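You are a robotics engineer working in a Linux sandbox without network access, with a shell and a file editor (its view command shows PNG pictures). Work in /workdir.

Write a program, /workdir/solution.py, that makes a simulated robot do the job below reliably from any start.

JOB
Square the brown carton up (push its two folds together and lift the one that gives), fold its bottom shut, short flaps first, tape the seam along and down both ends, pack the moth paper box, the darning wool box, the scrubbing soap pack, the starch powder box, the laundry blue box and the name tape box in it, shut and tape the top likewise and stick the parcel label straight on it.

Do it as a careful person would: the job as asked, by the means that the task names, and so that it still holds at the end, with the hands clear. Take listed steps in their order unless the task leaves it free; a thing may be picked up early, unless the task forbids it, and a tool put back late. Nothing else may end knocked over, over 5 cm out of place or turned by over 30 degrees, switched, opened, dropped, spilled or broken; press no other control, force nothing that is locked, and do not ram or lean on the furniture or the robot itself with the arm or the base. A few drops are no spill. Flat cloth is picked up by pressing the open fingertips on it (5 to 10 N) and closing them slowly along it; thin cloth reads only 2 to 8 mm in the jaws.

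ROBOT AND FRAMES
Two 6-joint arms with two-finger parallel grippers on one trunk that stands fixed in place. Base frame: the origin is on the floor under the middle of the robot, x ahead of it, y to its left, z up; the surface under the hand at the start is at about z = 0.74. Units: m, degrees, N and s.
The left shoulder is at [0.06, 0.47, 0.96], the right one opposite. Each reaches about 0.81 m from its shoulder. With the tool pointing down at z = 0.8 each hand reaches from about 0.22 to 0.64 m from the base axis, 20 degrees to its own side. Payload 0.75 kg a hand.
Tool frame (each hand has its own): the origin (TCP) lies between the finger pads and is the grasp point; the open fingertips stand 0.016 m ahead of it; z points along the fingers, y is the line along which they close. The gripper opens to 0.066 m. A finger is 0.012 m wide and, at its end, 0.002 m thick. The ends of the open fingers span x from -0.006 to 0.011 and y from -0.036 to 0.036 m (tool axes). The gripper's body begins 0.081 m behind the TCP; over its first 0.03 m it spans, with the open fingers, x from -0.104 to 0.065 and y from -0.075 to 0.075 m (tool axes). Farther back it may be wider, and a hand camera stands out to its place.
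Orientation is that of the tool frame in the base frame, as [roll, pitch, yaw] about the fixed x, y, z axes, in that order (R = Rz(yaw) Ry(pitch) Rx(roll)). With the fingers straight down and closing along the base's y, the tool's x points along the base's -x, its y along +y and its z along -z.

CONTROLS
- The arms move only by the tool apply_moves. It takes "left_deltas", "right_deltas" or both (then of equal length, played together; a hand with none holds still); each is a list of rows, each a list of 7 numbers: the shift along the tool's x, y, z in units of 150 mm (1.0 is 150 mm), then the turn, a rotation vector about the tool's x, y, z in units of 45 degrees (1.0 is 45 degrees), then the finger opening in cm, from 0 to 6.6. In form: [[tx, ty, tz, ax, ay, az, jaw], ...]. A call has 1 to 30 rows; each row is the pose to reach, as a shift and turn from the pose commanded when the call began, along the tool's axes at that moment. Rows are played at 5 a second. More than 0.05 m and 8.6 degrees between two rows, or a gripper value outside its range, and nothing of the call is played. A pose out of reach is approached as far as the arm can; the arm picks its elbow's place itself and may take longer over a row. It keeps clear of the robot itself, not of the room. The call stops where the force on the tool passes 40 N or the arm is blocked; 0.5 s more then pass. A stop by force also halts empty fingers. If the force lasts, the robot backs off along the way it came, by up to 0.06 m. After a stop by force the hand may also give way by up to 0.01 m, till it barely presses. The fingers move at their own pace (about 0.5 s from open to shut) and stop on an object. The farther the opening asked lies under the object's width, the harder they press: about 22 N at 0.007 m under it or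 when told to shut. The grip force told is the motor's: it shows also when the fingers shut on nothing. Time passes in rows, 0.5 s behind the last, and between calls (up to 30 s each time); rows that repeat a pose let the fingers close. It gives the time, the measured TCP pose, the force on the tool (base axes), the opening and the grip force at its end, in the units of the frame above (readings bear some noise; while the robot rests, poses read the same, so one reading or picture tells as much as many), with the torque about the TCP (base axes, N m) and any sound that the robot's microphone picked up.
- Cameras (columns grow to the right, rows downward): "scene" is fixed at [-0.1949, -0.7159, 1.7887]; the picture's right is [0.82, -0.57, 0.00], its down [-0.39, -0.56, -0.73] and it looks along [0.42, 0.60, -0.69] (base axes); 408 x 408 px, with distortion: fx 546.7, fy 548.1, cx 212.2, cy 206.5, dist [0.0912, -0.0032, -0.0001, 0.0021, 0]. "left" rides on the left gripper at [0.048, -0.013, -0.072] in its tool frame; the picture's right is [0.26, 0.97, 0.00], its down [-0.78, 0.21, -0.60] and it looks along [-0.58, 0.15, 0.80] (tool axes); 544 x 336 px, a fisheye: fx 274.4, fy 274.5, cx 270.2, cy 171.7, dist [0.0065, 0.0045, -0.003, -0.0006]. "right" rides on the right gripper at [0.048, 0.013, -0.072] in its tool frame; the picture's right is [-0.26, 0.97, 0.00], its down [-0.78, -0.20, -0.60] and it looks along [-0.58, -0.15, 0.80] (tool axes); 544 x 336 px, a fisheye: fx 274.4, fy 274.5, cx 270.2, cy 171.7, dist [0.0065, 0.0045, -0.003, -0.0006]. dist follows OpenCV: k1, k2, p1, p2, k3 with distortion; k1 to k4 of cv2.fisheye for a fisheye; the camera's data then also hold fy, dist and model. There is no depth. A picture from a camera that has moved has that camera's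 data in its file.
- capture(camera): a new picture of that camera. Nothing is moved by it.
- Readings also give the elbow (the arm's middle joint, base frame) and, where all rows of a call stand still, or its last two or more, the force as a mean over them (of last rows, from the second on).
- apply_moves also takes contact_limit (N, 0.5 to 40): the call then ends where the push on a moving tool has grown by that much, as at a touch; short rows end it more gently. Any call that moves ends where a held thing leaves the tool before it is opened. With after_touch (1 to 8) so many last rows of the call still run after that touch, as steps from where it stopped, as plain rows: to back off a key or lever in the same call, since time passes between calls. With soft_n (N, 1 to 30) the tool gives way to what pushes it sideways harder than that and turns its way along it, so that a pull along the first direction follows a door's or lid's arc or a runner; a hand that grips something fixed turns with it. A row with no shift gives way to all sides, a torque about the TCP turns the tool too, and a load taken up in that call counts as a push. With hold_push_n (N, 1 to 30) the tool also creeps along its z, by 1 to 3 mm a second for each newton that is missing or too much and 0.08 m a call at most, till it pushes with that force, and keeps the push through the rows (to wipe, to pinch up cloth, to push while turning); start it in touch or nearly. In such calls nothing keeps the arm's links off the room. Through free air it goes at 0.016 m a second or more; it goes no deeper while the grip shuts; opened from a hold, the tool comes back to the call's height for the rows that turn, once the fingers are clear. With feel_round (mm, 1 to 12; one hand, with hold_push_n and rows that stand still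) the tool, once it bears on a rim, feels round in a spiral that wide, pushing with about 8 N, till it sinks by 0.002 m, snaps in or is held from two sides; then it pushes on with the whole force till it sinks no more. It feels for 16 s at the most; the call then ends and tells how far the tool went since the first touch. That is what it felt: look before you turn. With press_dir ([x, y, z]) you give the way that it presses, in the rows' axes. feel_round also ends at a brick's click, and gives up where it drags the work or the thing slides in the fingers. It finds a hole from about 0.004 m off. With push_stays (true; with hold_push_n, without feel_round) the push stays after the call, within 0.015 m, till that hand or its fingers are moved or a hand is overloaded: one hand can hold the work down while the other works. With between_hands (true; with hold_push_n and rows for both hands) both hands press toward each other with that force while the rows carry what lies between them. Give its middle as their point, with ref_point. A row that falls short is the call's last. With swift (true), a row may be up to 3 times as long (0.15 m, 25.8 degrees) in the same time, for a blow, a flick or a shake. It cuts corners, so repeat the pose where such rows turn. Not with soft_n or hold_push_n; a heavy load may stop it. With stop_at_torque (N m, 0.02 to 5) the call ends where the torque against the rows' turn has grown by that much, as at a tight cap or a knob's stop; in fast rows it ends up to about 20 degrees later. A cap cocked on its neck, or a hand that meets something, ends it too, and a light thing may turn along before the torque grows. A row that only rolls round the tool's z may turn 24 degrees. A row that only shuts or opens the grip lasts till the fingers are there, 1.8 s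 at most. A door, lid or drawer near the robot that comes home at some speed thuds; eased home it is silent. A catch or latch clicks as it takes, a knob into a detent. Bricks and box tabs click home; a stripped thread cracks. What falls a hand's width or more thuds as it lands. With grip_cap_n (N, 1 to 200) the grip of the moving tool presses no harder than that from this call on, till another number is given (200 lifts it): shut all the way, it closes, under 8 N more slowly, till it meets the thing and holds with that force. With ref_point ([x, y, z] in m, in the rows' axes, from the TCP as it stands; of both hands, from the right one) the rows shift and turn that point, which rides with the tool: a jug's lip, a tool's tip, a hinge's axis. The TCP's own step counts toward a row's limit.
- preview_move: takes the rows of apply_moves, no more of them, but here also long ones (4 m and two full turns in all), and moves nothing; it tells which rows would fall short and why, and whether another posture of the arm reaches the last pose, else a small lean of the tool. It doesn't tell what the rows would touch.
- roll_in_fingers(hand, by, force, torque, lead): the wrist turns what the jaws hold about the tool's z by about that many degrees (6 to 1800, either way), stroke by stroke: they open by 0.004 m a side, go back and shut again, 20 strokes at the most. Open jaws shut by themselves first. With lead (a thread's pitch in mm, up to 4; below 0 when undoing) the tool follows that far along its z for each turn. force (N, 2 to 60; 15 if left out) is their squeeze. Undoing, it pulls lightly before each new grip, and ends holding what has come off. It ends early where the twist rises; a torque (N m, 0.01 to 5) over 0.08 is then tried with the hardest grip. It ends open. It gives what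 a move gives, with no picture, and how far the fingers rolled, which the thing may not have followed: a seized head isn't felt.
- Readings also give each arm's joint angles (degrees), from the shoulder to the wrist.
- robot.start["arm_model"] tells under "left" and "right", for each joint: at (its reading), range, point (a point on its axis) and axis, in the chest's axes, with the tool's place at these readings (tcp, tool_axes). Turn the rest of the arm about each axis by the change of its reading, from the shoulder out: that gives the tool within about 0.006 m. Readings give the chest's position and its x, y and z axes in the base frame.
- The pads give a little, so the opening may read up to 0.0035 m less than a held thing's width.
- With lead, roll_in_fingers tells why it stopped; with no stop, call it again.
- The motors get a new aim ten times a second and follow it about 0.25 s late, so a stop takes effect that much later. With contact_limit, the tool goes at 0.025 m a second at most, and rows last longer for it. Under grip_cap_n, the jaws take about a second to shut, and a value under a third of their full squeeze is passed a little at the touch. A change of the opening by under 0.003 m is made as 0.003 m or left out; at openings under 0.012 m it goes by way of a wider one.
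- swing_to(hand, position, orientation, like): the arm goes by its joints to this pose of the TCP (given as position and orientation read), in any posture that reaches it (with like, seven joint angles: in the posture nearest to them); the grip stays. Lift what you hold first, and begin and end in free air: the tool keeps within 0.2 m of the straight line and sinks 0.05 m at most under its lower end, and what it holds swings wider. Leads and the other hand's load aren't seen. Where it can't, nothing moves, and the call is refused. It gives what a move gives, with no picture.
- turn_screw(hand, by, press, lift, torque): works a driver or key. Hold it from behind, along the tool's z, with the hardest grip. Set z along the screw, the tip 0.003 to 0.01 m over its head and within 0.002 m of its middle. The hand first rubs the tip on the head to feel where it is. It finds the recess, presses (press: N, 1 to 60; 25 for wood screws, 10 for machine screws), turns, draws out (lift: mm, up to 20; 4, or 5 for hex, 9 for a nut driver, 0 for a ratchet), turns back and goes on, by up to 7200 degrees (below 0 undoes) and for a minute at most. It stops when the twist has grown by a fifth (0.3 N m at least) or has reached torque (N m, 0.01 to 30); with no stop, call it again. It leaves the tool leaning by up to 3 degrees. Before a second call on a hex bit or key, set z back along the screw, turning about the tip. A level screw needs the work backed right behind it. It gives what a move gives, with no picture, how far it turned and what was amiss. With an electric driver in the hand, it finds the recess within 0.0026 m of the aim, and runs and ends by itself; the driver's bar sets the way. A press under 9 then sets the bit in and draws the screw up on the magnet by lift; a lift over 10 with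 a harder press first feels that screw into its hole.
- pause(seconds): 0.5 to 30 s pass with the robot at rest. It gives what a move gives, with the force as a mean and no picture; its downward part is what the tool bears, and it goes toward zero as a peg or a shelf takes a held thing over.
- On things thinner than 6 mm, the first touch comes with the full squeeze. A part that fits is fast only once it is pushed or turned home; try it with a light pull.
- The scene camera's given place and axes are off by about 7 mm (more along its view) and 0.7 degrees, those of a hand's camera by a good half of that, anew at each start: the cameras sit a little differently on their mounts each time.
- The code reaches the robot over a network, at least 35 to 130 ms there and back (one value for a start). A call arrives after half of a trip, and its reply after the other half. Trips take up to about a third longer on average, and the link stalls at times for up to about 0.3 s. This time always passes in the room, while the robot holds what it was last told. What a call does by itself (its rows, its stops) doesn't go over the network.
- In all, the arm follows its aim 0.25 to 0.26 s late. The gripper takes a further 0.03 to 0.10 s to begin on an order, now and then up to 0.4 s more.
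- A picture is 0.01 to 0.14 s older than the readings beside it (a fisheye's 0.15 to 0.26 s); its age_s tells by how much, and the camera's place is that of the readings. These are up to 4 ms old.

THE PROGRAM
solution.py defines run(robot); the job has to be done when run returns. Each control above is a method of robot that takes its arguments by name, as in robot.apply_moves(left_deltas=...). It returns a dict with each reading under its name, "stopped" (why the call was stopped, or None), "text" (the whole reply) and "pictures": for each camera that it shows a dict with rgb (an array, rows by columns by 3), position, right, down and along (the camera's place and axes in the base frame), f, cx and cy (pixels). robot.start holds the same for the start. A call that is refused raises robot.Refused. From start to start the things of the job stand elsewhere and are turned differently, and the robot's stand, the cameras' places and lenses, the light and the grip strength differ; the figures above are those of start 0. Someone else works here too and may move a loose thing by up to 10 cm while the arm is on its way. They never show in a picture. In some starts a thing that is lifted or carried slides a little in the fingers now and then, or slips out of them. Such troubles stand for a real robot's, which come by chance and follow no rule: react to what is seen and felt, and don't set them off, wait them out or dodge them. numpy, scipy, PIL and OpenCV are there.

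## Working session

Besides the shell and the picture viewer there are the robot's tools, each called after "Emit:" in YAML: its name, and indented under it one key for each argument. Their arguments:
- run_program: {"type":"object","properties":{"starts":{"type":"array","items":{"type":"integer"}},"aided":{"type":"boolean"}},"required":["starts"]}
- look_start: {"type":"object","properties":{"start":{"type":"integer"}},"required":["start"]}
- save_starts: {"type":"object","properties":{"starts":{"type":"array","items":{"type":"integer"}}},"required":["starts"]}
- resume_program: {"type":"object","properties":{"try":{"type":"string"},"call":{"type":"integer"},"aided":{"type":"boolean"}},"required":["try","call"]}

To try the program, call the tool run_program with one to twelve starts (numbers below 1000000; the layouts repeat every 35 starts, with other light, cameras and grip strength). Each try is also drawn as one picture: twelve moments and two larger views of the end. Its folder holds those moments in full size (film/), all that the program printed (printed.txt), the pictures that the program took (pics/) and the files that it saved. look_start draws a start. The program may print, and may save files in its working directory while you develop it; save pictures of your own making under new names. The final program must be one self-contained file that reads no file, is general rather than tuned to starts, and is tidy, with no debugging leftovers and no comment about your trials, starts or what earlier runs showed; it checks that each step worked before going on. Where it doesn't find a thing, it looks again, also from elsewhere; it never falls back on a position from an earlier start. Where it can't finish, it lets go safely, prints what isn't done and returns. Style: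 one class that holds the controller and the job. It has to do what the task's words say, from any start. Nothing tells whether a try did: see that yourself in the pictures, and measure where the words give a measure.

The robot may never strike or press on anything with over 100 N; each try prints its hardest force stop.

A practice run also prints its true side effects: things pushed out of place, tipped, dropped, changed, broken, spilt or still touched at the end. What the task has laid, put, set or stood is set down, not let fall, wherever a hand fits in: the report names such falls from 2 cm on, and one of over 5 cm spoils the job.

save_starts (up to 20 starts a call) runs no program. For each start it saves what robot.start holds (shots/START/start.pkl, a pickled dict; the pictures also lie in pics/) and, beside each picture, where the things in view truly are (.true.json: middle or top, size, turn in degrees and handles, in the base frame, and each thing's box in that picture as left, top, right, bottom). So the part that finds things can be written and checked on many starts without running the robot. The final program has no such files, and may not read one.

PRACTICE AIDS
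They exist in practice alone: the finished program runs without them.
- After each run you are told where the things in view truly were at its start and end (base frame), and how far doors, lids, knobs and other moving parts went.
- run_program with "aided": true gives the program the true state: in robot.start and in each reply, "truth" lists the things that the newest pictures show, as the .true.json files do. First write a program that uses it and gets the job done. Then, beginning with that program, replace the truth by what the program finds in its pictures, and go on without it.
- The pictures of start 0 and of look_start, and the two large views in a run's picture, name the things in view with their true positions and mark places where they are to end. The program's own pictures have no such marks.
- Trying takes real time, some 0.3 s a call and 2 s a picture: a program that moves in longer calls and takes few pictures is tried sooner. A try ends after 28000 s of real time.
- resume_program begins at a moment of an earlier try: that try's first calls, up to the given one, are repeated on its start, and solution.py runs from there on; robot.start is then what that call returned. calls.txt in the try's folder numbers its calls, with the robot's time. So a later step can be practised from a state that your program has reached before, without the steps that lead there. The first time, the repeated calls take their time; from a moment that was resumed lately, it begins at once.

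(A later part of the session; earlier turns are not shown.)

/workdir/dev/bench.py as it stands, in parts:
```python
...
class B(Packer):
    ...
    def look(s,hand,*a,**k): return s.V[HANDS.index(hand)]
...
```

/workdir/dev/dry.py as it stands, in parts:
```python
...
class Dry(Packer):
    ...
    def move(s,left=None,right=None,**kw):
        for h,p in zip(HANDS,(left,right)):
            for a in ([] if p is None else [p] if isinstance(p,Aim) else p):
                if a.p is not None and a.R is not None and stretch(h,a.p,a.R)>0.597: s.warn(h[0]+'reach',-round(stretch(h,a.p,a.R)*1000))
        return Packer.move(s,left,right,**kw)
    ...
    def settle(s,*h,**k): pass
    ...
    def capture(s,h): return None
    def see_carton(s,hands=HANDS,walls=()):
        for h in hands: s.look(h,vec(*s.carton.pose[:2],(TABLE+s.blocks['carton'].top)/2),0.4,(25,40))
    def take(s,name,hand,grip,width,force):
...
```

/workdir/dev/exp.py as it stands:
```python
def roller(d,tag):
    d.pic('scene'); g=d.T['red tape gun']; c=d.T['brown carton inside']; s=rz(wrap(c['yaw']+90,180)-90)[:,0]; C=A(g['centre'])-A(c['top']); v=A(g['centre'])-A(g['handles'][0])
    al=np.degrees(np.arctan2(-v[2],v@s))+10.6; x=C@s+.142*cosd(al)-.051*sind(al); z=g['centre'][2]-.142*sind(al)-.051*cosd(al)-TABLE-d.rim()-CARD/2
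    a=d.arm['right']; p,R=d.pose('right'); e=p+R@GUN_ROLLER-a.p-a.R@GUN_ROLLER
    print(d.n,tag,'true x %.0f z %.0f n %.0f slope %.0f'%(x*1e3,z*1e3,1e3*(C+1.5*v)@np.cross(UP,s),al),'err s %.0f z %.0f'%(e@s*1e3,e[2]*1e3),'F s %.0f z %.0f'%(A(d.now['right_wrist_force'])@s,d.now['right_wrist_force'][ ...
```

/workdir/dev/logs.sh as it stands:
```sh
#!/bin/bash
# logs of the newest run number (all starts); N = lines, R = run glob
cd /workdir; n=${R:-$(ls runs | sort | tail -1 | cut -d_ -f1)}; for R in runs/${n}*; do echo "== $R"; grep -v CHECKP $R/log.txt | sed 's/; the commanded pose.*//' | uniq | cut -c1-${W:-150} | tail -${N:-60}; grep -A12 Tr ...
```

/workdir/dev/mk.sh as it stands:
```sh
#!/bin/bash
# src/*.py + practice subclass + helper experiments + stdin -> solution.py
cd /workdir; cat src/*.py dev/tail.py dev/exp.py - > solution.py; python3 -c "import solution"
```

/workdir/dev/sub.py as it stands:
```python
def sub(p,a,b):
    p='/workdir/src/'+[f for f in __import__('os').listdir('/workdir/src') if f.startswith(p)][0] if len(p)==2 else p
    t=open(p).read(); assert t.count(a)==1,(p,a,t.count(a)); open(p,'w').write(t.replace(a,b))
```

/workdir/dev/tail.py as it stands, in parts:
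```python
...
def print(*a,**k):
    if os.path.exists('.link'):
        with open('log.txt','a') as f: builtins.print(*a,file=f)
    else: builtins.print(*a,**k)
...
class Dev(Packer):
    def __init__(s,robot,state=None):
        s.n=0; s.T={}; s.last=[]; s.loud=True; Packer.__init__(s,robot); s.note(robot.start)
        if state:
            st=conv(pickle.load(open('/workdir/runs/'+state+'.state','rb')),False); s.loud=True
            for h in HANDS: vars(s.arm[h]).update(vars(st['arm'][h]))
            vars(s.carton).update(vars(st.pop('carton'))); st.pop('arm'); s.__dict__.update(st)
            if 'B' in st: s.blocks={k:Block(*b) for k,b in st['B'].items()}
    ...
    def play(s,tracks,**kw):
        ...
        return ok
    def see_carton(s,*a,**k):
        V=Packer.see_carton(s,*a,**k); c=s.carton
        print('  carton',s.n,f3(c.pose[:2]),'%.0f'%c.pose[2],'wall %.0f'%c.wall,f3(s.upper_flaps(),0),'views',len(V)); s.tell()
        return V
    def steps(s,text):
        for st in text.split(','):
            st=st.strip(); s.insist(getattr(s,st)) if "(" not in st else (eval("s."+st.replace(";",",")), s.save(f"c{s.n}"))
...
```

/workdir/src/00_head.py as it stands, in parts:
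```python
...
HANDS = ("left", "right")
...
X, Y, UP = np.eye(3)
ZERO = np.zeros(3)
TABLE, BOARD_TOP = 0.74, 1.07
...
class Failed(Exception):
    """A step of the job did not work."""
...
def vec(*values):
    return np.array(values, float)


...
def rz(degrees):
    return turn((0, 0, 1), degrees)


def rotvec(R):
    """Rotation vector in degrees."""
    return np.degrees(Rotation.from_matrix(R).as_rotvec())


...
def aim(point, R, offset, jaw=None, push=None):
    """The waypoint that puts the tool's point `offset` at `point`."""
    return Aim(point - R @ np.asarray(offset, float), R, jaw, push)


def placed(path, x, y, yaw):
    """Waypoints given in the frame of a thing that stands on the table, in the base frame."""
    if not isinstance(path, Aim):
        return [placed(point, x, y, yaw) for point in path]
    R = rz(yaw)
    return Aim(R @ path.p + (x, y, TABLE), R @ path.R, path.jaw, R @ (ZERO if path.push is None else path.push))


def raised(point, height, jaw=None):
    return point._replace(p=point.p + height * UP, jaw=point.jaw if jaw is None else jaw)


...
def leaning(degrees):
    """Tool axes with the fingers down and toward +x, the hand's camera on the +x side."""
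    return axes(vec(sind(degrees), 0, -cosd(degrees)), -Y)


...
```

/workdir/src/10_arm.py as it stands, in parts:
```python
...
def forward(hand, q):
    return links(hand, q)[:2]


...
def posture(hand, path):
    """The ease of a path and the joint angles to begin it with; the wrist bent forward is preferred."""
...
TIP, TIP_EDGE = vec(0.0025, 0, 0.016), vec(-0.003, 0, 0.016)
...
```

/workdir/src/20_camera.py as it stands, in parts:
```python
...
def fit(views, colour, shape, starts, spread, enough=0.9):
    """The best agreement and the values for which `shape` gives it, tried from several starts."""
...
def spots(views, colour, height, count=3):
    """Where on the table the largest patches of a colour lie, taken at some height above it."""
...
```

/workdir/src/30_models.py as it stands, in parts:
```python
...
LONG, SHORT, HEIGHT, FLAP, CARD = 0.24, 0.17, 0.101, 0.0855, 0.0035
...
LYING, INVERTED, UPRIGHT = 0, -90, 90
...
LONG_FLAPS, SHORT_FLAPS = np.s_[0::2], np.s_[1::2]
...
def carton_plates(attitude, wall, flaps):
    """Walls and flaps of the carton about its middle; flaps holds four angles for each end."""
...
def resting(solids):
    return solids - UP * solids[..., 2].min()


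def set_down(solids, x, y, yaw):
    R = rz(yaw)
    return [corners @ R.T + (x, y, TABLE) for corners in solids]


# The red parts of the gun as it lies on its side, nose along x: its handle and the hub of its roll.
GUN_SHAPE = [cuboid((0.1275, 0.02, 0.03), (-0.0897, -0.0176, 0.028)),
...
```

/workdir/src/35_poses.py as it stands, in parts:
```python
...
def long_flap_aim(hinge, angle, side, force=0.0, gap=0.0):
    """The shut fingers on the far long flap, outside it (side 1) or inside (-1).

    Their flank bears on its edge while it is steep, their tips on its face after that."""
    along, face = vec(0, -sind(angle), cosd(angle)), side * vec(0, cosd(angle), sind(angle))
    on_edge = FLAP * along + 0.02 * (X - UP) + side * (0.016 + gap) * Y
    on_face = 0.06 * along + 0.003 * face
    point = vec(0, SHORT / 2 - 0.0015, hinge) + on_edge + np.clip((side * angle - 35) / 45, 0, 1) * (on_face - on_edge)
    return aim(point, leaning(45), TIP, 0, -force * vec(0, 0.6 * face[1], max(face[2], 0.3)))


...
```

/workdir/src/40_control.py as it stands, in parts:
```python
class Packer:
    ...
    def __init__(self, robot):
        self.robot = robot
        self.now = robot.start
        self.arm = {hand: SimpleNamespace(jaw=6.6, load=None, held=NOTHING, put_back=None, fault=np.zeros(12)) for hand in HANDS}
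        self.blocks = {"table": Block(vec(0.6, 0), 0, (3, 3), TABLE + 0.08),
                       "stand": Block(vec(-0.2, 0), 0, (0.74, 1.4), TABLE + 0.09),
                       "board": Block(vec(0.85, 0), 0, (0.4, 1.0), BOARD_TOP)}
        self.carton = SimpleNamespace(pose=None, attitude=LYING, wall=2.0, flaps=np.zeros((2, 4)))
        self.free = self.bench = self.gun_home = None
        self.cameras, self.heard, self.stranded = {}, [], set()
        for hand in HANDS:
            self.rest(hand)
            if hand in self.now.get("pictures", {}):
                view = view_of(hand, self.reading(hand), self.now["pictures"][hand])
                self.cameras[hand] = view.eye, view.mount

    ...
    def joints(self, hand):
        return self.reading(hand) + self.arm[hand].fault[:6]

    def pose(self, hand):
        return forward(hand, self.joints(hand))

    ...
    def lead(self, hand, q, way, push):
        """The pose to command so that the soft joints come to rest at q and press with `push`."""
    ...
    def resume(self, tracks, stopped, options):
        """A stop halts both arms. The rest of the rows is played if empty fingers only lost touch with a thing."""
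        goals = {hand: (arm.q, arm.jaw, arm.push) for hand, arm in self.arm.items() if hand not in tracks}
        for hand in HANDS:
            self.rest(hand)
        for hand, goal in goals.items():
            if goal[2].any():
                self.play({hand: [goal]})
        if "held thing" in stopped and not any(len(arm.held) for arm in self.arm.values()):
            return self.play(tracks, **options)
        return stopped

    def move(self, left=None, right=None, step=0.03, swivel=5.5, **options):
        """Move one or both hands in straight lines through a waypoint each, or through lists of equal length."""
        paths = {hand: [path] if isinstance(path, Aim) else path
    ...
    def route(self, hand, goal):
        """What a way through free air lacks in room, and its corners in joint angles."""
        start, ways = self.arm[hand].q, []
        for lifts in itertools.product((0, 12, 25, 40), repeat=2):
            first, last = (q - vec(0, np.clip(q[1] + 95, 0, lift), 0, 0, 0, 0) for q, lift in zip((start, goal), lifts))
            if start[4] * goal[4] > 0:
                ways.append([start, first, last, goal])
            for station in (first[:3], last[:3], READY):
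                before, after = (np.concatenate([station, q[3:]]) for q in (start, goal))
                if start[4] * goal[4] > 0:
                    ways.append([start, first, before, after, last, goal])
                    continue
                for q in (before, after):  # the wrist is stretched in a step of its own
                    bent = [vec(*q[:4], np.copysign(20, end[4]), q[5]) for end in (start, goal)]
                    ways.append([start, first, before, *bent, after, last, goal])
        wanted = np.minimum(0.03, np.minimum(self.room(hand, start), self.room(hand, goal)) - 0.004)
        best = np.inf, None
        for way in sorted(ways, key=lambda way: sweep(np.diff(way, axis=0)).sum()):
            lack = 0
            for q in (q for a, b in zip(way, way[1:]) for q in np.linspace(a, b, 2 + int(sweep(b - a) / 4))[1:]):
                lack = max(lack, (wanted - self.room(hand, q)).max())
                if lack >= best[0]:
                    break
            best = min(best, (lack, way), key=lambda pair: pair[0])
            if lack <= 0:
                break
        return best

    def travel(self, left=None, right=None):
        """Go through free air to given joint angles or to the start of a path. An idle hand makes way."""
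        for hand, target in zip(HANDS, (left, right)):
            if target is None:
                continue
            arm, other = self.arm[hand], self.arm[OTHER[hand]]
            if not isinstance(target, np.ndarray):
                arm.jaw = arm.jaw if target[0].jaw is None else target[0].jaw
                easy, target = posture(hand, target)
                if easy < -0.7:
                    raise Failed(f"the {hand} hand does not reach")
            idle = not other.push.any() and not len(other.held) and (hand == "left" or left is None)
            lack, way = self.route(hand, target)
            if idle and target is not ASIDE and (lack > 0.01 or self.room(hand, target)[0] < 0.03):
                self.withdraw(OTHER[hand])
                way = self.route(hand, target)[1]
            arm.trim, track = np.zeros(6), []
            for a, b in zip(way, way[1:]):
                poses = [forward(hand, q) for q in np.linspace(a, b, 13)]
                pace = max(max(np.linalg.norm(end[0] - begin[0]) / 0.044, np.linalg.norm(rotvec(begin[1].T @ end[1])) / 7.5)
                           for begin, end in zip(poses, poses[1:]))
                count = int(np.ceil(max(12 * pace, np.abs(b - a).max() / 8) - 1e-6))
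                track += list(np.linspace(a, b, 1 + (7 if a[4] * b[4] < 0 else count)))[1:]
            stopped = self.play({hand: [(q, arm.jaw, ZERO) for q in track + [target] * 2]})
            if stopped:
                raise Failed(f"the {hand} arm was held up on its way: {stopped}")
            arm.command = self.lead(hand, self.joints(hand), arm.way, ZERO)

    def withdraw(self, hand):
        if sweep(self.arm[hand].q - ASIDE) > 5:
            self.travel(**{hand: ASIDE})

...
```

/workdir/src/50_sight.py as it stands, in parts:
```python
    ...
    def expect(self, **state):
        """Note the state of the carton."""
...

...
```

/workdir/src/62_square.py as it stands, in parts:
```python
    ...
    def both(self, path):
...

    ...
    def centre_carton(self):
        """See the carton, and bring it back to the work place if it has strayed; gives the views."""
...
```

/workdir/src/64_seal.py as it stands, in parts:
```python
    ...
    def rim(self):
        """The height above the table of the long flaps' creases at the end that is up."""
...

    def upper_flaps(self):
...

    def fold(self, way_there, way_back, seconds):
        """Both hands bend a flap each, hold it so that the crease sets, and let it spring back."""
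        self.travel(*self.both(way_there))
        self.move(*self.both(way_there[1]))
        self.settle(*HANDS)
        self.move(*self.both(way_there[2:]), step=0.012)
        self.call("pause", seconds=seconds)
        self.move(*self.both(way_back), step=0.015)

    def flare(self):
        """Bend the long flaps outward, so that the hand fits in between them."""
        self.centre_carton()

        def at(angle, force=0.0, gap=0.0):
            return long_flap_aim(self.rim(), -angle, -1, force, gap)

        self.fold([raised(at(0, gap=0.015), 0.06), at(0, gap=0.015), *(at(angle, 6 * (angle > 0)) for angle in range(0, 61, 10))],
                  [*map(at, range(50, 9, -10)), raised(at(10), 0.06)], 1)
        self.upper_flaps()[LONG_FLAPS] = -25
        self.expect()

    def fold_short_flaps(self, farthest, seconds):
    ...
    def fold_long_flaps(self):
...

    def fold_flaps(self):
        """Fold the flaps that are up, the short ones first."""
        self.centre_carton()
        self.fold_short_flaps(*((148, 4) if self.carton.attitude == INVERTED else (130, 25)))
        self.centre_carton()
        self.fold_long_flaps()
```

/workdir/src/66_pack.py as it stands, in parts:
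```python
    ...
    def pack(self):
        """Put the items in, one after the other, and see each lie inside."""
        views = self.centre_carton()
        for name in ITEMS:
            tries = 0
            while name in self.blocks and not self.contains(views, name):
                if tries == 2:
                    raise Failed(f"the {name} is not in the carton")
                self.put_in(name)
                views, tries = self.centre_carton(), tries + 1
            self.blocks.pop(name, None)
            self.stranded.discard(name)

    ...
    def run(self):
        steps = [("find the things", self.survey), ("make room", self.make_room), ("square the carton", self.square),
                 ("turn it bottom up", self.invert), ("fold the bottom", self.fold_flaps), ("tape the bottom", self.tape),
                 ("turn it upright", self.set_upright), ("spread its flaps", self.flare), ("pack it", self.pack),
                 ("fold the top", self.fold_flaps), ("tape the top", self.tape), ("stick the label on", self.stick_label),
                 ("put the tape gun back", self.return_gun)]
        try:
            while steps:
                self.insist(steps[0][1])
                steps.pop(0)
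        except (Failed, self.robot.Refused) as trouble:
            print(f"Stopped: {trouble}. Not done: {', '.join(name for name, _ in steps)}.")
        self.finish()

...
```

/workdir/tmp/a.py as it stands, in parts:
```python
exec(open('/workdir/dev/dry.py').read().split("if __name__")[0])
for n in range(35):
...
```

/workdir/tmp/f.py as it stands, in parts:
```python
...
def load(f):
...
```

```bash
cd /workdir; grep -h ">>" runs/07*/log.txt runs/06[5-9]*/log.txt | sed 's/^ *>> [0-9]* //; s/[0-9.]\+/N/g' | cut -c1-140 | sort | uniq -c | sort -rn | head -20; cat dev/bench.py dev/off.py dev/sub.py dev/mont.py
```

```text
     11 heard: rip
      7 left hand out of reach, approached as far as the arm can: row N (row N: joint N at its end (N is at the shoulder); short by N m and N degree
      6 heard: snap
      4 stopped in row N (right hand): the held thing left the tool; the commanded pose is now the measured one
      4 stopped in row N (left hand): the force on the tool passed its limit at N N (the readings are from after the stop); the commanded pose is no
      4 stopped in row N (left hand): the arm was blocked (hand on something outside); the commanded pose is now the measured one
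      1 stopped in row N (right hand): the force on the tool passed its limit at N N (the readings are from after the stop); the commanded pose is n
      1 stopped in row N (right hand): the arm was blocked (hand on something outside); the commanded pose is now the measured one
      1 stopped in row N (left hand): the held thing left the tool; the commanded pose is now the measured one
      1 left hand out of reach, approached as far as the arm can: row N (row N: joint N, N at its end (N is at the shoulder); short by N m and N deg
      1 heard: thud
      1 heard: rip, rip
"""see_carton offline on saved view pairs, from disturbed starts"""
exec(open('/workdir/dev/off.py').read())
import time
def cases(run):
    V=loadviews(run); out=[]
    for a,b in zip(V,V[1:]):
        T=a.truth|b.truth; i=T.get('brown carton inside'); W=[180-t['now'] if 'back' in n else t['now'] for n,t in T.items() if n.endswith('wall')]
        if not(a.hand=='left' and b.hand=='right' and b.n-a.n<6 and a.d['fault'].any() and i and W and 'brown carton inside' in a.truth|b.truth): continue
        z=i['top'][2]; att=INVERTED if abs(z-.921)<.004 else LYING if abs(z-.828)<.003 else UPRIGHT if z<.755 else None
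        if att is None: continue
        R=rz(i['yaw']); c=A(i['top'])+.085*cosd(W[0])*R[:,0]+(.045*R[:,1] if att==LYING else 0); f=np.zeros((2,4))
        for n,t in T.items():
            if n.endswith('flap'): w=n.split(); f[int(w[3]=='top'),['front','right','back','left'].index(w[2])]=t['now']
        out.append((run[:3],b.n,[a,b],att,vec(*c[:2],i['yaw']),W[0],f))
    return out
class B(Packer):
    def __init__(s): s.blocks={}; s.carton=SimpleNamespace()
    def look(s,hand,*a,**k): return s.V[HANDS.index(hand)]
if __name__=='__main__':
    rng=np.random.default_rng(0); E=[]
    for c in sum((cases(r) for r in sys.argv[1:]),[]):
        run,n,V,att,pose,wall,f=c; res=[]; t=time.time()
        for k in range(4):
            b=B(); b.V=V; g=f+rng.normal(0,6,(2,4))*(np.abs(f)>5)*(f<75)
            b.expect(pose=pose+rng.normal(0,1,3)*(.008,.008,3),attitude=att,wall=wall+rng.normal(0,2),flaps=g)
            try: b.see_carton(); e=b.carton.pose-pose; res.append([e[0]*1e3,e[1]*1e3,e[2],b.carton.wall-wall,np.abs(b.carton.flaps-f).max(),100*agreement(V,'carton',set_down(resting(carton_plates(att,b.carton.wall,b.carton.flaps)),*b.carton.pose))])
            except Failed: res.append([99]*6)
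        res=A(res); E.append(res); print(run,n,att,'w%.0f'%wall,f3(f[int(att==UPRIGHT)],0),'med',f3(np.median(res,0),0),'spread',f3(np.ptp(res,axis=0),0),'%.1fs'%((time.time()-t)/4))
"""offline access to the program's pieces"""
import glob,json,pickle,sys
exec(''.join(open(f).read() for f in sorted(glob.glob('/workdir/src/*.py'))+['/workdir/dev/tail.py','/workdir/dev/exp.py']))
def start(n): return pickle.load(open(f'/workdir/shots/{n}/start.pkl','rb'))
def things(n):
    T={}
    for c in ('scene','left','right'):
        for t in json.load(open(f'/workdir/shots/{n}/pics/000_{c}.true.json'))['things']: T[t['name']]=t
    return T
def tile(ims,cols,path='/workdir/tmp/m.png'):
    h=max(i.shape[0] for i in ims); w=max(i.shape[1] for i in ims); out=np.zeros((h*-(-len(ims)//cols),w*cols,3),np.uint8)
    for k,i in enumerate(ims): out[k//cols*h:k//cols*h+i.shape[0],k%cols*w:k%cols*w+i.shape[1]]=i
    cv2.imwrite(path,out[:,:,::-1])
def loadviews(run):
    out=[]
    for f in sorted(glob.glob(f'/workdir/runs/{run}/v????[lr].pkl')):
        d=pickle.load(open(f,'rb')); rgb=cv2.imread(f[:-4]+'.png')[:,:,::-1].copy(); v=place(view_of(d['hand'],d['q'],d['pic']|{'rgb':rgb}),d['fault']); v.rgb=rgb; v.d=d; v.n=int(f[-9:-5]); v.truth={t['name']:t for t in d['truth']}; out.append(v)
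    return out
def draw(v,solids,colour=None,label=''):
    im=v.rgb.copy(); yy,xx=np.indices(im.shape[:2])
    if colour:
        for p in project(v,v.origin+patches(v,colour).border@v.axes.T).round().astype(int): im[min(p[1],335),min(p[0],543)]=(255,0,255)
    if len(solids):
        m=(beyond(v,solids,rays(v,np.stack([xx,yy],-1)))<0).reshape(im.shape[:2]); im[m&~shrunk(m,3)]=(0,255,255)
    cv2.putText(im,f'{v.n} {label}',(5,330),0,0.5,(255,255,0),1); return im

def topview(V,res=0.003,z=TABLE):
    X,Y=np.meshgrid(np.arange(0.98,0.1,-res),np.arange(0.85,-0.85,-res),indexing='ij'); P=np.stack([X,Y,np.full_like(X,z)],-1); st=[]
    for v in V:
        px=project(v,P).astype(np.float32); im=cv2.remap(v.rgb,px[...,0],px[...,1],cv2.INTER_LINEAR).astype(np.float32); im[~shows(v,'table',P)[1]]=np.nan; st.append(im)
    import warnings; warnings.simplefilter('ignore'); return np.nan_to_num(np.nanmedian(st,0)).astype(np.uint8)
def sub(p,a,b):
    p='/workdir/src/'+[f for f in __import__('os').listdir('/workdir/src') if f.startswith(p)][0] if len(p)==2 else p
    t=open(p).read(); assert t.count(a)==1,(p,a,t.count(a)); open(p,'w').write(t.replace(a,b))
#!/usr/bin/env python3
"""mont.py out cols scale files..."""
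import sys, cv2, numpy as np, os
def mont(out, cols, scale, files):
    ims=[]
    for f in files:
        im=cv2.imread(f)
        im=cv2.resize(im,None,fx=scale,fy=scale,interpolation=cv2.INTER_CUBIC if scale>1 else cv2.INTER_AREA)
        cv2.putText(im,os.path.basename(f)[:-4],(3,14),cv2.FONT_HERSHEY_SIMPLEX,0.5,(0,0,255),2)
        ims.append(im)
    h=max(i.shape[0] for i in ims); w=max(i.shape[1] for i in ims)
    rows=(len(ims)+cols-1)//cols
    M=np.zeros((rows*h,cols*w,3),np.uint8)
    for k,i in enumerate(ims):
        r,c=divmod(k,cols); M[r*h:r*h+i.shape[0],c*w:c*w+i.shape[1]]=i
    cv2.imwrite(out,M)
if __name__=='__main__':
    mont(sys.argv[1],int(sys.argv[2]),float(sys.argv[3]),sys.argv[4:])
```

```bash
cd /workdir; cat > tmp/e.py <<'E'
exec(open('dev/sub.py').read())
sub('40','''            return self.play(tracks, **options)
        return stopped
''','''            return self.play(tracks, **options)
        if "passed its limit" in stopped:
            raise Failed("a hand ran into something")
        return stopped
''')
sub('40','''wall=2.0, flaps=np.zeros((2, 4)))''','''wall=2.0, flaps=np.zeros((2, 4)), seen=np.zeros((2, 4)))''')
t=open('src/50_sight.py').read()
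i=t.index('    def see_carton')
t=t[:i]+'''    def see_carton(self, walls=()):
        """Measure the carton's place and the angles of its walls and of the flaps that are up; gives the views."""
        carton = self.carton
        free = np.zeros((2, 4), bool)
        free[int(carton.attitude == UPRIGHT)] = carton.attitude != LYING
        bent = np.abs(carton.flaps - carton.seen).max() > 15

        def shape(x):
            flaps = carton.flaps.copy()
            flaps[free] = x[4:]
            return set_down(resting(carton_plates(carton.attitude, x[3], flaps)), *x[:3])

        for attempt in range(3):
            middle = vec(*carton.pose[:2], (TABLE + self.blocks["carton"].top) / 2)
            views = [self.look(hand, middle, 0.4 + 0.02 * attempt, (25, 40), ((0, -25, 25), (-40,), (40,))[attempt])
                     for hand in HANDS]
            poses = [carton.pose] + [(*spot, carton.pose[2] + turned) for turned in (0, -35, 35)
                                     for spot in spots(views, "carton", middle[2] - TABLE, len(views))]
            spread = vec(0.03, 0.03, 15, 20 if carton.attitude == LYING else 3, *[12] * free.sum())
            fits = [fit(views, "carton", shape, [vec(*pose, wall, *flaps[free]) for pose in poses for wall in (carton.wall, *walls)],
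                        spread, 0.87) for flaps in (carton.flaps, carton.seen)[:1 + bent]]
            score, x = max(fits, key=lambda option: option[0])
            if score > 0.8:
                carton.flaps[free] = x[4:]
                self.expect(pose=x[:3], wall=x[3], seen=carton.flaps.copy())
                return views
        raise Failed("the carton is not as it should be")
'''
open('src/50_sight.py','w').write(t)
sub('64','''        self.move(*self.both(way_there[1]))
        self.settle(*HANDS)
        self.move(*self.both(way_there[2:]), step=0.012)
        self.call''','''        stopped = self.move(*self.both(way_there[1]))
        self.settle(*HANDS)
        if stopped or self.move(*self.both(way_there[2:]), step=0.012):
            raise Failed("a flap does not give")
        self.call''')
sub('64','''        self.centre_carton()

        def at(angle, force=0.0, gap=0.0):
            return long_flap_aim(self.rim(), -angle, -1, force, gap)

        self.fold([raised(at(0, gap=0.015), 0.06), at(0, gap=0.015), *(at(angle, 6 * (angle > 0)) for angle in range(0, 61, 10))],
                  [*map(at, range(50, 9, -10)), raised(at(10), 0.06)], 1)
''','''        def at(angle, force=0.0, gap=0.0):
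            return long_flap_aim(self.rim(), -angle, -1, force, gap)

        start = -self.upper_flaps()[LONG_FLAPS].max()
        self.fold([raised(at(start, gap=0.015), 0.06), at(start, gap=0.015),
                   *(at(angle, 6 * (angle > start)) for angle in np.linspace(start, 60, 7))],
                  [*map(at, range(50, 9, -10)), raised(at(10), 0.06)], 1)
''')
t=open('src/64_seal.py').read()
i=t.index('    def fold_flaps')
t=t[:i]+'''    def spread_flaps(self):
        """Leave the carton at the work place with its long flaps leaning outward; gives the last views."""
        for _ in range(4):
            views = self.centre_carton()
            if self.upper_flaps()[LONG_FLAPS].max() < -12:
                return views
            self.flare()
        raise Failed("the long flaps do not stay apart")

    def fold_flaps(self):
        """Fold the flaps that are up, the short ones first."""
        for _ in range(6):
            self.centre_carton()
            flaps = self.upper_flaps()
            if flaps[SHORT_FLAPS].min() > 60 and flaps[LONG_FLAPS].min() > 35:
                return
            if flaps[SHORT_FLAPS].min() > 60:
                self.fold_long_flaps()
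            elif flaps[LONG_FLAPS].max() > -12:
                self.flare()
            else:
                self.fold_short_flaps(*((148, 4) if self.carton.attitude == INVERTED else (130, 25)))
        raise Failed("the flaps do not stay folded")
'''
open('src/64_seal.py','w').write(t)
sub('66','views = self.centre_carton()\n        for name','views = self.spread_flaps()\n        for name')
sub('66','views, tries = self.centre_carton(), tries + 1','views, tries = self.spread_flaps(), tries + 1')
sub('66','("spread its flaps", self.flare), ','')
sub('dev/tail.py',"vars(s.carton).update(vars(st.pop('carton')));","vars(s.carton).update(vars(st.pop('carton')));")
sub('dev/dry.py','''    def see_carton(s,hands=HANDS,walls=()):
        for h in hands:''','''    def see_carton(s,walls=()):
        for h in HANDS:''')
sub('dev/bench.py',"wall=wall+rng.normal(0,2),flaps=g)","wall=wall+rng.normal(0,2),flaps=g,seen=g*(np.abs(g)<60))")
E
python3 tmp/e.py; python3 dev/bench.py 063_start5 074_start5 2>&1 | tail -20
```

```text
063 103 0 w2 [0 0 0 0] med [1 -3 -0 -0 0 99] spread [0 0 0 0 0 0] 0.1s
063 135 0 w92 [1 -0 0 -0] med [2 -3 0 -0 0 97] spread [0 0 0 0 0 0] 0.1s
063 153 -90 w91 [1 -0 0 -0] med [3 -4 -1 0 2 94] spread [0 0 0 0 0 0] 0.2s
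063 157 -90 w91 [1 -0 0 -0] med [4 -4 -0 -1 3 93] spread [0 0 0 0 0 0] 0.3s
063 169 -90 w91 [1 88 0 87] med [0 -3 0 -1 5 96] spread [0 0 0 0 0 0] 1.5s
063 182 -90 w90 [53 88 53 88] med [2 -2 0 0 3 94] spread [0 2 0 2 2 0] 1.5s
063 218 -90 w90 [90 91 90 90] med [0 -3 1 -1 28 92] spread [0 0 0 0 0 1] 1.5s
063 236 -90 w90 [90 90 90 90] med [0 -3 -0 -1 26 89] spread [0 0 0 0 0 0] 1.5s
074 104 0 w2 [0 0 0 0] med [1 -4 -0 -0 0 99] spread [0 0 0 0 0 0] 0.1s
074 130 0 w18 [0 0 0 0] med [0 -3 0 1 0 99] spread [0 0 0 0 0 0] 0.1s
074 149 0 w92 [0 0 0 0] med [0 -3 0 0 0 98] spread [0 0 0 0 0 0] 0.1s
074 167 -90 w89 [0 0 0 0] med [4 -4 -0 -0 2 94] spread [0 0 0 0 0 0] 0.2s
074 179 -90 w91 [-0 70 -2 44] med [99 99 99 99 99 99] spread [0 0 0 0 0 0] 7.4s
074 183 -90 w91 [-0 70 -2 44] med [3 -3 -0 0 7 90] spread [0 0 0 0 8 4] 1.5s
074 199 -90 w92 [-0 70 -2 44] med [3 -4 -0 0 5 94] spread [0 0 0 0 7 5] 1.5s
```

```bash
cd /workdir; cat > tmp/e.py <<'E'
t=open('src/50_sight.py').read()
i=t.index('    def see_carton')
t=t[:i]+'''    def see_carton(self, walls=()):
        """Measure the carton's place and the angles of its walls and of the flaps that are up; gives the views."""
        carton = self.carton
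        guesses = [carton.flaps] + [carton.seen] * bool(np.abs(carton.flaps - carton.seen).max() > 15)
        for attempt in range(3):
            middle = vec(*carton.pose[:2], (TABLE + self.blocks["carton"].top) / 2)
            views = [self.look(hand, middle, 0.4 + 0.02 * attempt, (25, 40), ((0, -25, 25), (-40,), (40,))[attempt])
                     for hand in HANDS]
            poses = [carton.pose] + [(*spot, carton.pose[2] + turned) for turned in (0, -35, 35)
                                     for spot in spots(views, "carton", middle[2] - TABLE, len(views))]
            starts = [(*pose, wall) for pose in poses for wall in (carton.wall, *walls)]
            score, pose, wall, flaps = max((measure_carton(views, carton.attitude, starts, flaps) for flaps in guesses),
                                           key=lambda option: option[0])
            if score > 0.8:
                self.expect(pose=pose, wall=wall, flaps=flaps, seen=flaps.copy())
                return views
        raise Failed("the carton is not as it should be")
'''
open('src/50_sight.py','w').write(t)
t=open('src/30_models.py').read()
t=t.replace('''# The red parts of the gun''','''def measure_carton(views, attitude, starts, guess):
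    """The agreement, pose, wall angle and flap angles that fit the views best; only flaps that stand up are measured."""
    free = np.zeros((2, 4), bool)
    free[int(attitude == UPRIGHT)] = attitude != LYING
    free &= guess < 75
    flaps = guess.copy()

    def shape(x):
        flaps[free] = x[4:]
        return set_down(resting(carton_plates(attitude, x[3], flaps)), *x[:3])

    spread = vec(0.03, 0.03, 15, 20 if attitude == LYING else 3, *[12] * free.sum())
    score, x = fit(views, "carton", shape, [vec(*start, *guess[free]) for start in starts], spread, 0.87)
    flaps[free] = x[4:]
    return score, x[:3], x[3], flaps


# The red parts of the gun''')
open('src/30_models.py','w').write(t)
E
python3 tmp/e.py; python3 dev/bench.py 063_start5 074_start5 2>&1 | tail -9
dev/mk.sh <<'E'
def trial(robot):
    d=Dev(robot,'067_start5/c100'); d.LIMIT=330
    d.steps("square,invert,fold_flaps,tape,set_upright")
E
```

```text
063 218 -90 w90 [90 91 90 90] med [0 -3 1 -1 0 93] spread [0 0 0 0 0 0] 1.4s
063 236 -90 w90 [90 90 90 90] med [1 -3 -0 -0 0 89] spread [0 0 0 0 0 0] 1.4s
074 104 0 w2 [0 0 0 0] med [1 -4 -0 -0 0 99] spread [0 0 0 0 0 0] 0.1s
074 130 0 w18 [0 0 0 0] med [0 -3 0 1 0 99] spread [0 0 0 0 0 0] 0.1s
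074 149 0 w92 [0 0 0 0] med [0 -3 0 0 0 98] spread [0 0 0 0 0 0] 0.1s
074 167 -90 w89 [0 0 0 0] med [4 -4 -0 -0 2 94] spread [0 0 0 0 0 0] 0.2s
074 179 -90 w91 [-0 70 -2 44] med [99 99 99 99 99 99] spread [0 0 0 0 0 0] 7.4s
074 183 -90 w91 [-0 70 -2 44] med [3 -3 -0 0 9 90] spread [0 0 0 0 8 5] 1.5s
074 199 -90 w92 [-0 70 -2 44] med [3 -4 -0 0 5 94] spread [0 0 0 0 7 5] 1.5s
```

Emit:
resume_program:
  try: "067_start5"
  call: 100
  aided: true

```text
start 5: the program ran to its end; ended at 474 s after 97 calls; force stops 0; side effects: none; picture: runs/075_start5/film.png
truly, at the start (base frame, m): brown carton middle [0.403, 0.074, 0.742], turned -79.0 degrees; moth paper box middle [0.477, 0.498, 0.752], turned 127.0 degrees; brown carton inside top [0.359, 0.066, 0.828], turned -79.0 degrees; darning wool box middle [0.687, 0.393, 0.755], turned 31.0 degrees; scrubbing soap pack middle [0.443, 0.347, 0.757], turned 75.0 degrees; starch powder box middle [0.604, 0.106, 0.759], turned -163.0 degrees; laundry blue box middle [0.366, 0.48, 0.755], turned -98.0 degrees; name tape box middle [0.585, 0.244, 0.753], turned 147.0 degrees; parcel label middle [0.446, -0.499, 0.815], turned -71.0 degrees; brown carton front bottom flap middle [0.311, 0.057, 0.742], turned to 0.0 degrees (shut 90.0, open 0.0); brown carton left bottom flap middle [0.308, 0.092, 0.749], turned to 0.0 degrees (shut 90.0, open 0.0); brown carton back bottom flap middle [0.342, -0.11, 0.752], turned to 0.0 degrees (shut 90.0, open 0.0); brown carton left wall middle [0.396, 0.109, 0.749], turned to 2.0 degrees (shut 90.0, open 0.0); brown carton back wall middle [0.434, -0.093, 0.752], turned to 178.0 degrees (shut 90.0, open 0.0); brown carton left top flap middle [0.485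, 0.125, 0.749], turned to 0.0 degrees (shut 90.0, open 0.0); brown carton front top flap middle [0.495, 0.092, 0.742], turned to 0.0 degrees (shut 90.0, open 0.0)
truly, at the end (base frame, m): brown carton middle [0.311, 0.024, 0.876], turned -93.0 degrees; moth paper box middle [0.477, 0.498, 0.752], turned 127.0 degrees; brown carton inside top [0.398, 0.019, 0.921], turned -93.0 degrees; darning wool box middle [0.326, 0.336, 0.755], turned 93.0 degrees; scrubbing soap pack middle [0.443, 0.347, 0.757], turned 75.0 degrees; starch powder box middle [0.594, 0.423, 0.759], turned -155.0 degrees; laundry blue box middle [0.366, 0.48, 0.755], turned -98.0 degrees; name tape box middle [0.585, 0.244, 0.753], turned 147.0 degrees; parcel label middle [0.446, -0.499, 0.815], turned -71.0 degrees; brown carton left bottom flap middle [0.404, 0.1, 0.924], turned to 88.7 degrees (shut 90.0, open 0.0); brown carton right bottom flap middle [0.392, -0.057, 0.924], turned to 88.3 degrees (shut 90.0, open 0.0); brown carton front bottom flap middle [0.29, 0.025, 0.965], turned to -29.4 degrees (shut 90.0, open 0.0); brown carton back bottom flap middle [0.503, 0.019, 0.966], turned to -24.5 degrees (shut 90.0, open 0.0); brown carton left wall middle [0.405, 0.143, 0.876], turned to 92.0 degrees (shut 90.0, open 0.0); brown carton right wall middle [0.391, -0.1, 0.876], turned to 92.0 degrees (shut 90.0, open 0.0); brown carton back wall middle [0.485, 0.02, 0.876], turned to 88.0 degrees (shut 90.0, open 0.0)
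truly, parts that move: brown carton front bottom flap turns from 90 (shut) to 0 (open) degrees: 0 at the start, -58.5 to 0.2 on the way, -29.4 at the end; brown carton left bottom flap turns from 90 (shut) to 0 (open) degrees: 0 at the start, 0 to 150.6 on the way, 88.7 at the end; brown carton back bottom flap turns from 90 (shut) to 0 (open) degrees: 0 at the start, -50.7 to 0 on the way, -24.5 at the end; brown carton left wall turns from 90 (shut) to 0 (open) degrees: 2 at the start, 2 to 135 on the way, 92 at the end; brown carton back wall turns from 90 (shut) to 0 (open) degrees: 178 at the start, 45 to 178 on the way, 88 at the end; brown carton left top flap turns from 90 (shut) to 0 (open) degrees: 0 at the start, 0 to 0 on the way, 0 at the end; brown carton front top flap turns from 90 (shut) to 0 (open) degrees: 0 at the start, 0 to 1.7 on the way, 1.7 at the end; brown carton right bottom flap turns from 90 (shut) to 0 (open) degrees: -0 at the start, -0 to 150 on the way, 88.3 at the end
```

```bash
cd /workdir; dev/logs.sh; tail -12 runs/075_start5/log.txt | cut -c1-200
```

```text
== runs/075_start5
--- square call 100 t=236
  carton 104 [0.420 -0.013] -79 wall 2 [0 0 0 0] views 2
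   T  bawa=178 in[0.359 0.066 0.828] y-79 lewa=2
  carton 130 [0.420 -0.081] -77 wall 16 [0 0 0 0] views 2
   T  C[0.400 0.002 0.742] yaw-77.0 tilt0 bawa=165 in[0.357 -0.008 0.828] y-77 lewa=15 riwa=15
  >> 141 stopped in row 6 (right hand): the held thing left the tool
  carton 149 [0.396 0.004] -79 wall 92 [0 0 0 0] views 2
   T  C[0.396 0.006 0.742] yaw-78.0 tilt0 bawa=88 in[0.353 -0.003 0.828] y-78 lewa=92 riwa=92
--- invert call 149 t=346
  >> 152 right hand out of reach, approached as far as the arm can: row 30 (row 30: the arm can't take that pose from this posture; short by 0.016 m a
Trying again: the right arm was held up on its way: out of reach.
--- fold_flaps call 163 t=390
  >> 168 right hand out of reach, approached as far as the arm can: row 5 (row 5: the arm can't take that pose from this posture; short by 0.01 m and 
Trying again: the right arm was held up on its way: out of reach.
  carton 172 [0.391 0.015] -87 wall 89 [-1 2 1 1] views 2
   T  C[0.301 0.015 0.876] yaw-87.0 tilt90 in[0.387 0.020 0.921] y-87 lewa=89 riwa=89
  carton 185 [0.399 0.018] -94 wall 95 [-29 2 -23 2] views 2
   T  C[0.310 0.020 0.876] yaw-94.0 tilt90 babo=-24 frbo=-29 in[0.397 0.013 0.921] y-94 lewa=95 riwa=95
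  carton 197 [0.399 0.018] -94 wall 92 [-23 85 -25 85] views 2
   T  C[0.311 0.024 0.876] yaw-93.0 tilt90 babo=-24 bawa=88 frbo=-29 in[0.398 0.019 0.921] y-93 lebo=89 lewa=92 ribo=88 riwa=92
CRASH }"))
  File "solution.py", line 1913, in insist
    print(f"--- {step.__name__} call {s.n} t={s.now['time']:.0f}"); r=Packer.insist(s,step,*a,**dict(k,tries=s.TRIES))
  File "solution.py", line 1087, in insist
    return step(*arguments)
  File "solution.py", line 1637, in fold_flaps
    self.fold_long_flaps()
  File "solution.py", line 1549, in fold_long_flaps
    self.fold([raised(at(start, gap=0.018), 0.06), at(start, gap=0.018),
               *(at(angle, 6 * (angle > start)) for angle in np.linspace(start, 90, 11))],
              [*map(at, range(80, 29, -10)), raised(at(30), 0.06)], 15)
  File "solution.py", line 1513, in fold
    self.travel(*self.both(way_there))
  File "solution.py", line 1919, in travel
    return Packer.travel(s,*a,**k)
  File "solution.py", line 891, in travel
    raise Failed(f"the {hand} hand does not reach")
<run_path>.Failed: the left hand does not reach

  File "solution.py", line 1549, in fold_long_flaps
    self.fold([raised(at(start, gap=0.018), 0.06), at(start, gap=0.018),
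               *(at(angle, 6 * (angle > start)) for angle in np.linspace(start, 90, 11))],
              [*map(at, range(80, 29, -10)), raised(at(30), 0.06)], 15)
  File "solution.py", line 1513, in fold
    self.travel(*self.both(way_there))
  File "solution.py", line 1919, in travel
    return Packer.travel(s,*a,**k)
  File "solution.py", line 891, in travel
    raise Failed(f"the {hand} hand does not reach")
<run_path>.Failed: the left hand does not reach
```

```bash
cd /workdir; python3 - <<'E'
import pickle,numpy as np
np.set_printoptions(precision=0,suppress=True)
f=open('runs/075_start5/data.pkl','rb')
while 1:
    try: d=pickle.load(f)
    except EOFError: break
    if 147<=d['n']<=172 and d['h']=='right': print(d['n'],d['rows'],d['st'],'q0',d['q0'],'q',d['q'],'qm',d['qm'])
E
grep -n "out of reach" runs/075_start5/*.txt | cut -c1-400; sed -n '150,153p' runs/075_start5/calls.txt | cut -c1-300; python3 -c "
import pickle;s=pickle.load(open('/workdir/runs/067_start5/c100.state','rb'));print(s['arm']['right'].fault.round(1))"
```

```text
148 5 None q0 [27. 21. 83. 39. 70.  2.] q [21. 10. 88. 46. 89.  3.] qm [21. 10. 88. 47. 90.  4.]
152 52 out of reach q0 [21. 10. 88. 47. 90.  4.] q [ 21.  10.  88. -93.   2. -43.] qm [ 21.  10.  88. -93.   2. -43.]
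155 29 None q0 [ 21.  10.  88. -93.   2. -43.] q [ 14.  33. 104. -88. -88. -47.] qm [ 14.  33. 104. -87. -89. -48.]
156 3 None q0 [ 14.  33. 104. -87. -89. -48.] q [ 17.  45. 101. -85. -87. -57.] qm [ 17.  45. 101. -86. -86. -56.]
157 2 None q0 [ 17.  45. 101. -86. -86. -56.] q [ 17.  45. 101. -85. -87. -57.] qm [ 17.  45. 101. -85. -87. -57.]
158 2 None q0 [ 17.  45. 101. -85. -87. -57.] q [ 17.  45. 101. -85. -87. -57.] qm [ 17.  45. 101. -85. -87. -57.]
159 8 None q0 [ 17.  45. 101. -85. -87. -57.] q [ 19.  45. 101. -83. -85. -56.] qm [ 20.  46. 101. -83. -85. -56.]
160 19 None q0 [ 20.  46. 101. -83. -85. -56.] q [ 21.  37. 105. -81. -70.  39.] qm [ 21.  37. 104. -82. -70.  39.]
161 3 None q0 [ 21.  37. 104. -82. -70.  39.] q [ 21.  39. 104. -80. -70.  37.] qm [ 21.  39. 104. -80. -71.  37.]
162 8 None q0 [ 21.  39. 104. -80. -71.  37.] q [ 17.  38. 107. -83. -73.  36.] qm [ 18.  38. 106. -84. -73.  36.]
163 4 None q0 [ 18.  38. 106. -84. -73.  36.] q [ 15.  23. 107. -89. -74.  50.] qm [ 15.  24. 107. -90. -74.  50.]
168 53 out of reach q0 [ 15.  23. 106. -91. -74.  51.] q [ 15.  11. 106.  12.   0. 153.] qm [ 15.  11. 106.  12.   0. 153.]
171 16 None q0 [ 15.  11. 106.  12.   0. 153.] q [43. -8. 93. 32. 59. 95.] qm [44. -8. 93. 32. 59. 95.]
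runs/075_start5/log.txt:11:  >> 152 right hand out of reach, approached as far as the arm can: row 30 (row 30: the arm can't take that pose from this posture; short by 0.016 m and 5.0 de
runs/075_start5/log.txt:12:Trying again: the right arm was held up on its way: out of reach.
runs/075_start5/log.txt:15:  >> 168 right hand out of reach, approached as far as the arm can: row 5 (row 5: the arm can't take that pose from this posture; short by 0.01 m and 3.0 degre
runs/075_start5/log.txt:16:Trying again: the right arm was held up on its way: out of reach.
150 352.6 s apply_moves
151 357.8 s apply_moves
152 364.7 s apply_moves
153 366.7 s apply_moves
[-0.8 -0.   0.   0.4  0.9 -2.3 -2.   2.8  0.8  0.6 -0.1 -0.1]
```

```bash
cd /workdir; cat > tmp/e.py <<'E'
exec(open('dev/sub.py').read())
sub('40','''        start, ways = self.arm[hand].q, []
''','''        arm, ways = self.arm[hand], []

        def bent(q, like):
            return vec(*q[:4], arm.fault[4] + np.copysign(20.5, like[4]), q[5])

        start = arm.q if abs(arm.q[4]) > 12 else bent(arm.q, goal)
''')
sub('40','''                    bent = [vec(*q[:4], np.copysign(20, end[4]), q[5]) for end in (start, goal)]
                    ways.append([start, first, before, *bent, after, last, goal])''','''                    ways.append([start, first, before, bent(q, start), bent(q, goal), after, last, goal])''')
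sub('40','best = min(best, (lack, way), key','best = min(best, (lack, [arm.q, *way]), key')
t=open('src/40_control.py').read()
i=t.index("            arm.trim, track = np.zeros(6), []"); j=t.index("    def withdraw")
t=t[:i]+'''            stopped = self.follow(hand, way)
            for _ in range(2):
                if stopped == "out of reach":
                    stopped = self.follow(hand, self.route(hand, target)[1])
            if stopped:
                raise Failed(f"the {hand} arm was held up on its way: {stopped}")

    def follow(self, hand, way):
        """Go straight from corner to corner in joint angles; no row falls where the wrist is stretched."""
        arm, track = self.arm[hand], []
        for a, b in zip(way, way[1:]):
            poses = [forward(hand, q) for q in np.linspace(a, b, 13)]
            pace = max(max(np.linalg.norm(end[0] - begin[0]) / 0.044, np.linalg.norm(rotvec(begin[1].T @ end[1])) / 7.5)
                       for begin, end in zip(poses, poses[1:]))
            count = int(np.ceil(max(12 * pace, np.abs(b - a).max() / 8) - 1e-6))
            track += list(np.linspace(a, b, 1 + (5 if a[4] * b[4] < 0 else count)))[1:]
        arm.trim = np.zeros(6)
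        stopped = self.play({hand: [(q, arm.jaw, ZERO) for q in track + [way[-1]] * 2]})
        arm.command = self.lead(hand, self.joints(hand), arm.way, ZERO)
        return stopped

'''+t[j:]
open('src/40_control.py','w').write(t)
sub('35','''    on_edge = FLAP * along + 0.02 * (X - UP) + side * (0.016 + gap) * Y
''','''    twist = rz(np.interp(angle, (-30, 20), (25, 0)))
    on_edge = FLAP * along + twist @ (0.02 * (X - UP)) + side * (0.016 + gap) * Y
''')
sub('35','return aim(point, leaning(45), TIP, 0, -force * vec(0, 0.6','return aim(point, twist @ leaning(45), TIP, 0, -force * vec(0, 0.6')
E
python3 tmp/e.py; python3 - <<'E'
exec(open('/workdir/dev/off.py').read())
for bx in (.385,.41):
  for yaw in (-97,-88,-79):
    for rim in (.1865,.103):
        w=[raised(long_flap_aim(rim,-35,1,0,.018),.06),long_flap_aim(rim,-35,1,0,.018)]+[long_flap_aim(rim,a,1) for a in range(-35,91,10)]
        f=[raised(long_flap_aim(rim,0,-1,0,.015),.06)]+[long_flap_aim(rim,-a,-1) for a in range(0,61,10)]
        print(bx,yaw,rim,[[round(posture(h,placed(p,bx,.015,yaw+180*i))[0],2) for i,h in enumerate(HANDS)] for p in (w,f)])
E
```

```text
0.385 -97 0.1865 [[np.float64(-0.62), 1.0], [1.0, 1.0]]
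0.385 -97 0.103 [[np.float64(0.68), 1.0], [1.0, 1.0]]
0.385 -88 0.1865 [[np.float64(0.56), 1.0], [1.0, 1.0]]
0.385 -88 0.103 [[1.0, 1.0], [1.0, 1.0]]
0.385 -79 0.1865 [[1.0, 1.0], [1.0, 1.0]]
0.385 -79 0.103 [[1.0, 1.0], [1.0, 1.0]]
0.41 -97 0.1865 [[np.float64(-1.55), 1.0], [1.0, 1.0]]
0.41 -97 0.103 [[np.float64(-0.29), 1.0], [1.0, 1.0]]
0.41 -88 0.1865 [[np.float64(-0.36), 1.0], [1.0, 1.0]]
0.41 -88 0.103 [[np.float64(0.94), 1.0], [1.0, 1.0]]
0.41 -79 0.1865 [[np.float64(0.82), 1.0], [1.0, 1.0]]
0.41 -79 0.103 [[1.0, 1.0], [1.0, 1.0]]
```

```bash
cd /workdir; sed -i 's/twist = rz(np.interp(angle, (-30, 20), (25, 0)))/twist = rz(np.interp(angle, (-30, 40), (38, 0)))/' src/35_poses.py; sed -i 's/np.linspace(start, 60, 7))\],/np.linspace(start, 56, 7))],/; s/\[\*map(at, range(50, 9, -10)), raised(at(10), 0.06)\], 1)/[*map(at, range(45, 9, -7)), raised(at(10), 0.06)], 1)/' src/64_seal.py; python3 - <<'E'
exec(open('/workdir/dev/off.py').read())
for bx in (.385,.41):
  for yaw in (-97,-88):
    for rim in (.1865,):
        w=[raised(long_flap_aim(rim,-30,1,0,.018),.06),long_flap_aim(rim,-30,1,0,.018)]+[long_flap_aim(rim,a,1) for a in range(-30,91,10)]
        f=[raised(long_flap_aim(rim,0,-1,0,.015),.06)]+[long_flap_aim(rim,-a,-1) for a in range(0,61,10)]
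        print(bx,yaw,rim,[[round(float(posture(h,placed(p,bx,.015,yaw+180*i))[0]),2) for i,h in enumerate(HANDS)] for p in (w,f)])
E
dev/mk.sh <<'E'
def trial(robot):
    d=Dev(robot,'075_start5/c163'); d.LIMIT=400
    d.steps("fold_flaps,tape,set_upright,spread_flaps")
E
ls runs/075_start5/*.state
```

```text
0.385 -97 0.1865 [[0.17, 1.0], [1.0, 1.0]]
0.385 -88 0.1865 [[0.65, 1.0], [0.4, 1.0]]
0.41 -97 0.1865 [[-0.71, 1.0], [1.0, 1.0]]
0.41 -88 0.1865 [[0.24, 1.0], [0.67, 1.0]]
runs/075_start5/c149.state
runs/075_start5/c163.state
```

Emit:
resume_program:
  try: "075_start5"
  call: 63
  aided: true

```text
start 5: the program ran to its end; ended at 234 s after 27 calls; force stops 0; side effects: none; picture: runs/076_start5/film.png
truly, at the start (base frame, m): brown carton middle [0.403, 0.074, 0.742], turned -79.0 degrees; moth paper box middle [0.477, 0.498, 0.752], turned 127.0 degrees; brown carton inside top [0.359, 0.066, 0.828], turned -79.0 degrees; darning wool box middle [0.687, 0.393, 0.755], turned 31.0 degrees; scrubbing soap pack middle [0.443, 0.347, 0.757], turned 75.0 degrees; starch powder box middle [0.604, 0.106, 0.759], turned -163.0 degrees; laundry blue box middle [0.366, 0.48, 0.755], turned -98.0 degrees; name tape box middle [0.585, 0.244, 0.753], turned 147.0 degrees; parcel label middle [0.446, -0.499, 0.815], turned -71.0 degrees; brown carton front bottom flap middle [0.311, 0.057, 0.742], turned to 0.0 degrees (shut 90.0, open 0.0); brown carton left bottom flap middle [0.308, 0.092, 0.749], turned to 0.0 degrees (shut 90.0, open 0.0); brown carton back bottom flap middle [0.342, -0.11, 0.752], turned to 0.0 degrees (shut 90.0, open 0.0); brown carton left wall middle [0.396, 0.109, 0.749], turned to 2.0 degrees (shut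 90.0, open 0.0); brown carton back wall middle [0.434, -0.093, 0.752], turned to 178.0 degrees (shut 90.0, open 0.0); brown carton left top flap middle [0.485, 0.125, 0.749], turned to 0.0 degrees (shut 90.0, open 0.0); brown carton front top flap middle [0.495, 0.092, 0.742], turned to 0.0 degrees (shut 90.0, open 0.0)
truly, at the end (base frame, m): moth paper box middle [0.477, 0.498, 0.752], turned 127.0 degrees; brown carton inside top [0.359, 0.066, 0.828], turned -79.0 degrees; darning wool box middle [0.687, 0.393, 0.755], turned 31.0 degrees; scrubbing soap pack middle [0.443, 0.347, 0.757], turned 75.0 degrees; starch powder box middle [0.604, 0.106, 0.759], turned -163.0 degrees; laundry blue box middle [0.366, 0.48, 0.755], turned -98.0 degrees; name tape box middle [0.585, 0.244, 0.753], turned 147.0 degrees; parcel label middle [0.446, -0.499, 0.815], turned -71.0 degrees; brown carton back bottom flap middle [0.342, -0.11, 0.752], turned to 0.0 degrees (shut 90.0, open 0.0); brown carton back wall middle [0.434, -0.093, 0.752], turned to 178.0 degrees (shut 90.0, open 0.0); brown carton back top flap middle [0.527, -0.075, 0.752], turned to 0.0 degrees (shut 90.0, open 0.0)
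truly, parts that move: brown carton front bottom flap turns from 90 (shut) to 0 (open) degrees: 0 at the start, 0 to 0 on the way, 0 at the end; brown carton left bottom flap turns from 90 (shut) to 0 (open) degrees: 0 at the start, 0 to 0 on the way, 0 at the end; brown carton back bottom flap turns from 90 (shut) to 0 (open) degrees: 0 at the start, 0 to 0 on the way, 0 at the end; brown carton left wall turns from 90 (shut) to 0 (open) degrees: 2 at the start, 2 to 2 on the way, 2 at the end; brown carton back wall turns from 90 (shut) to 0 (open) degrees: 178 at the start, 178 to 178 on the way, 178 at the end; brown carton left top flap turns from 90 (shut) to 0 (open) degrees: 0 at the start, 0 to 0 on the way, 0 at the end; brown carton front top flap turns from 90 (shut) to 0 (open) degrees: 0 at the start, 0 to 0 on the way, 0 at the end; brown carton back top flap turns from 90 (shut) to 0 (open) degrees: 0 at the start, 0 to 0 on the way, 0 at the end
```

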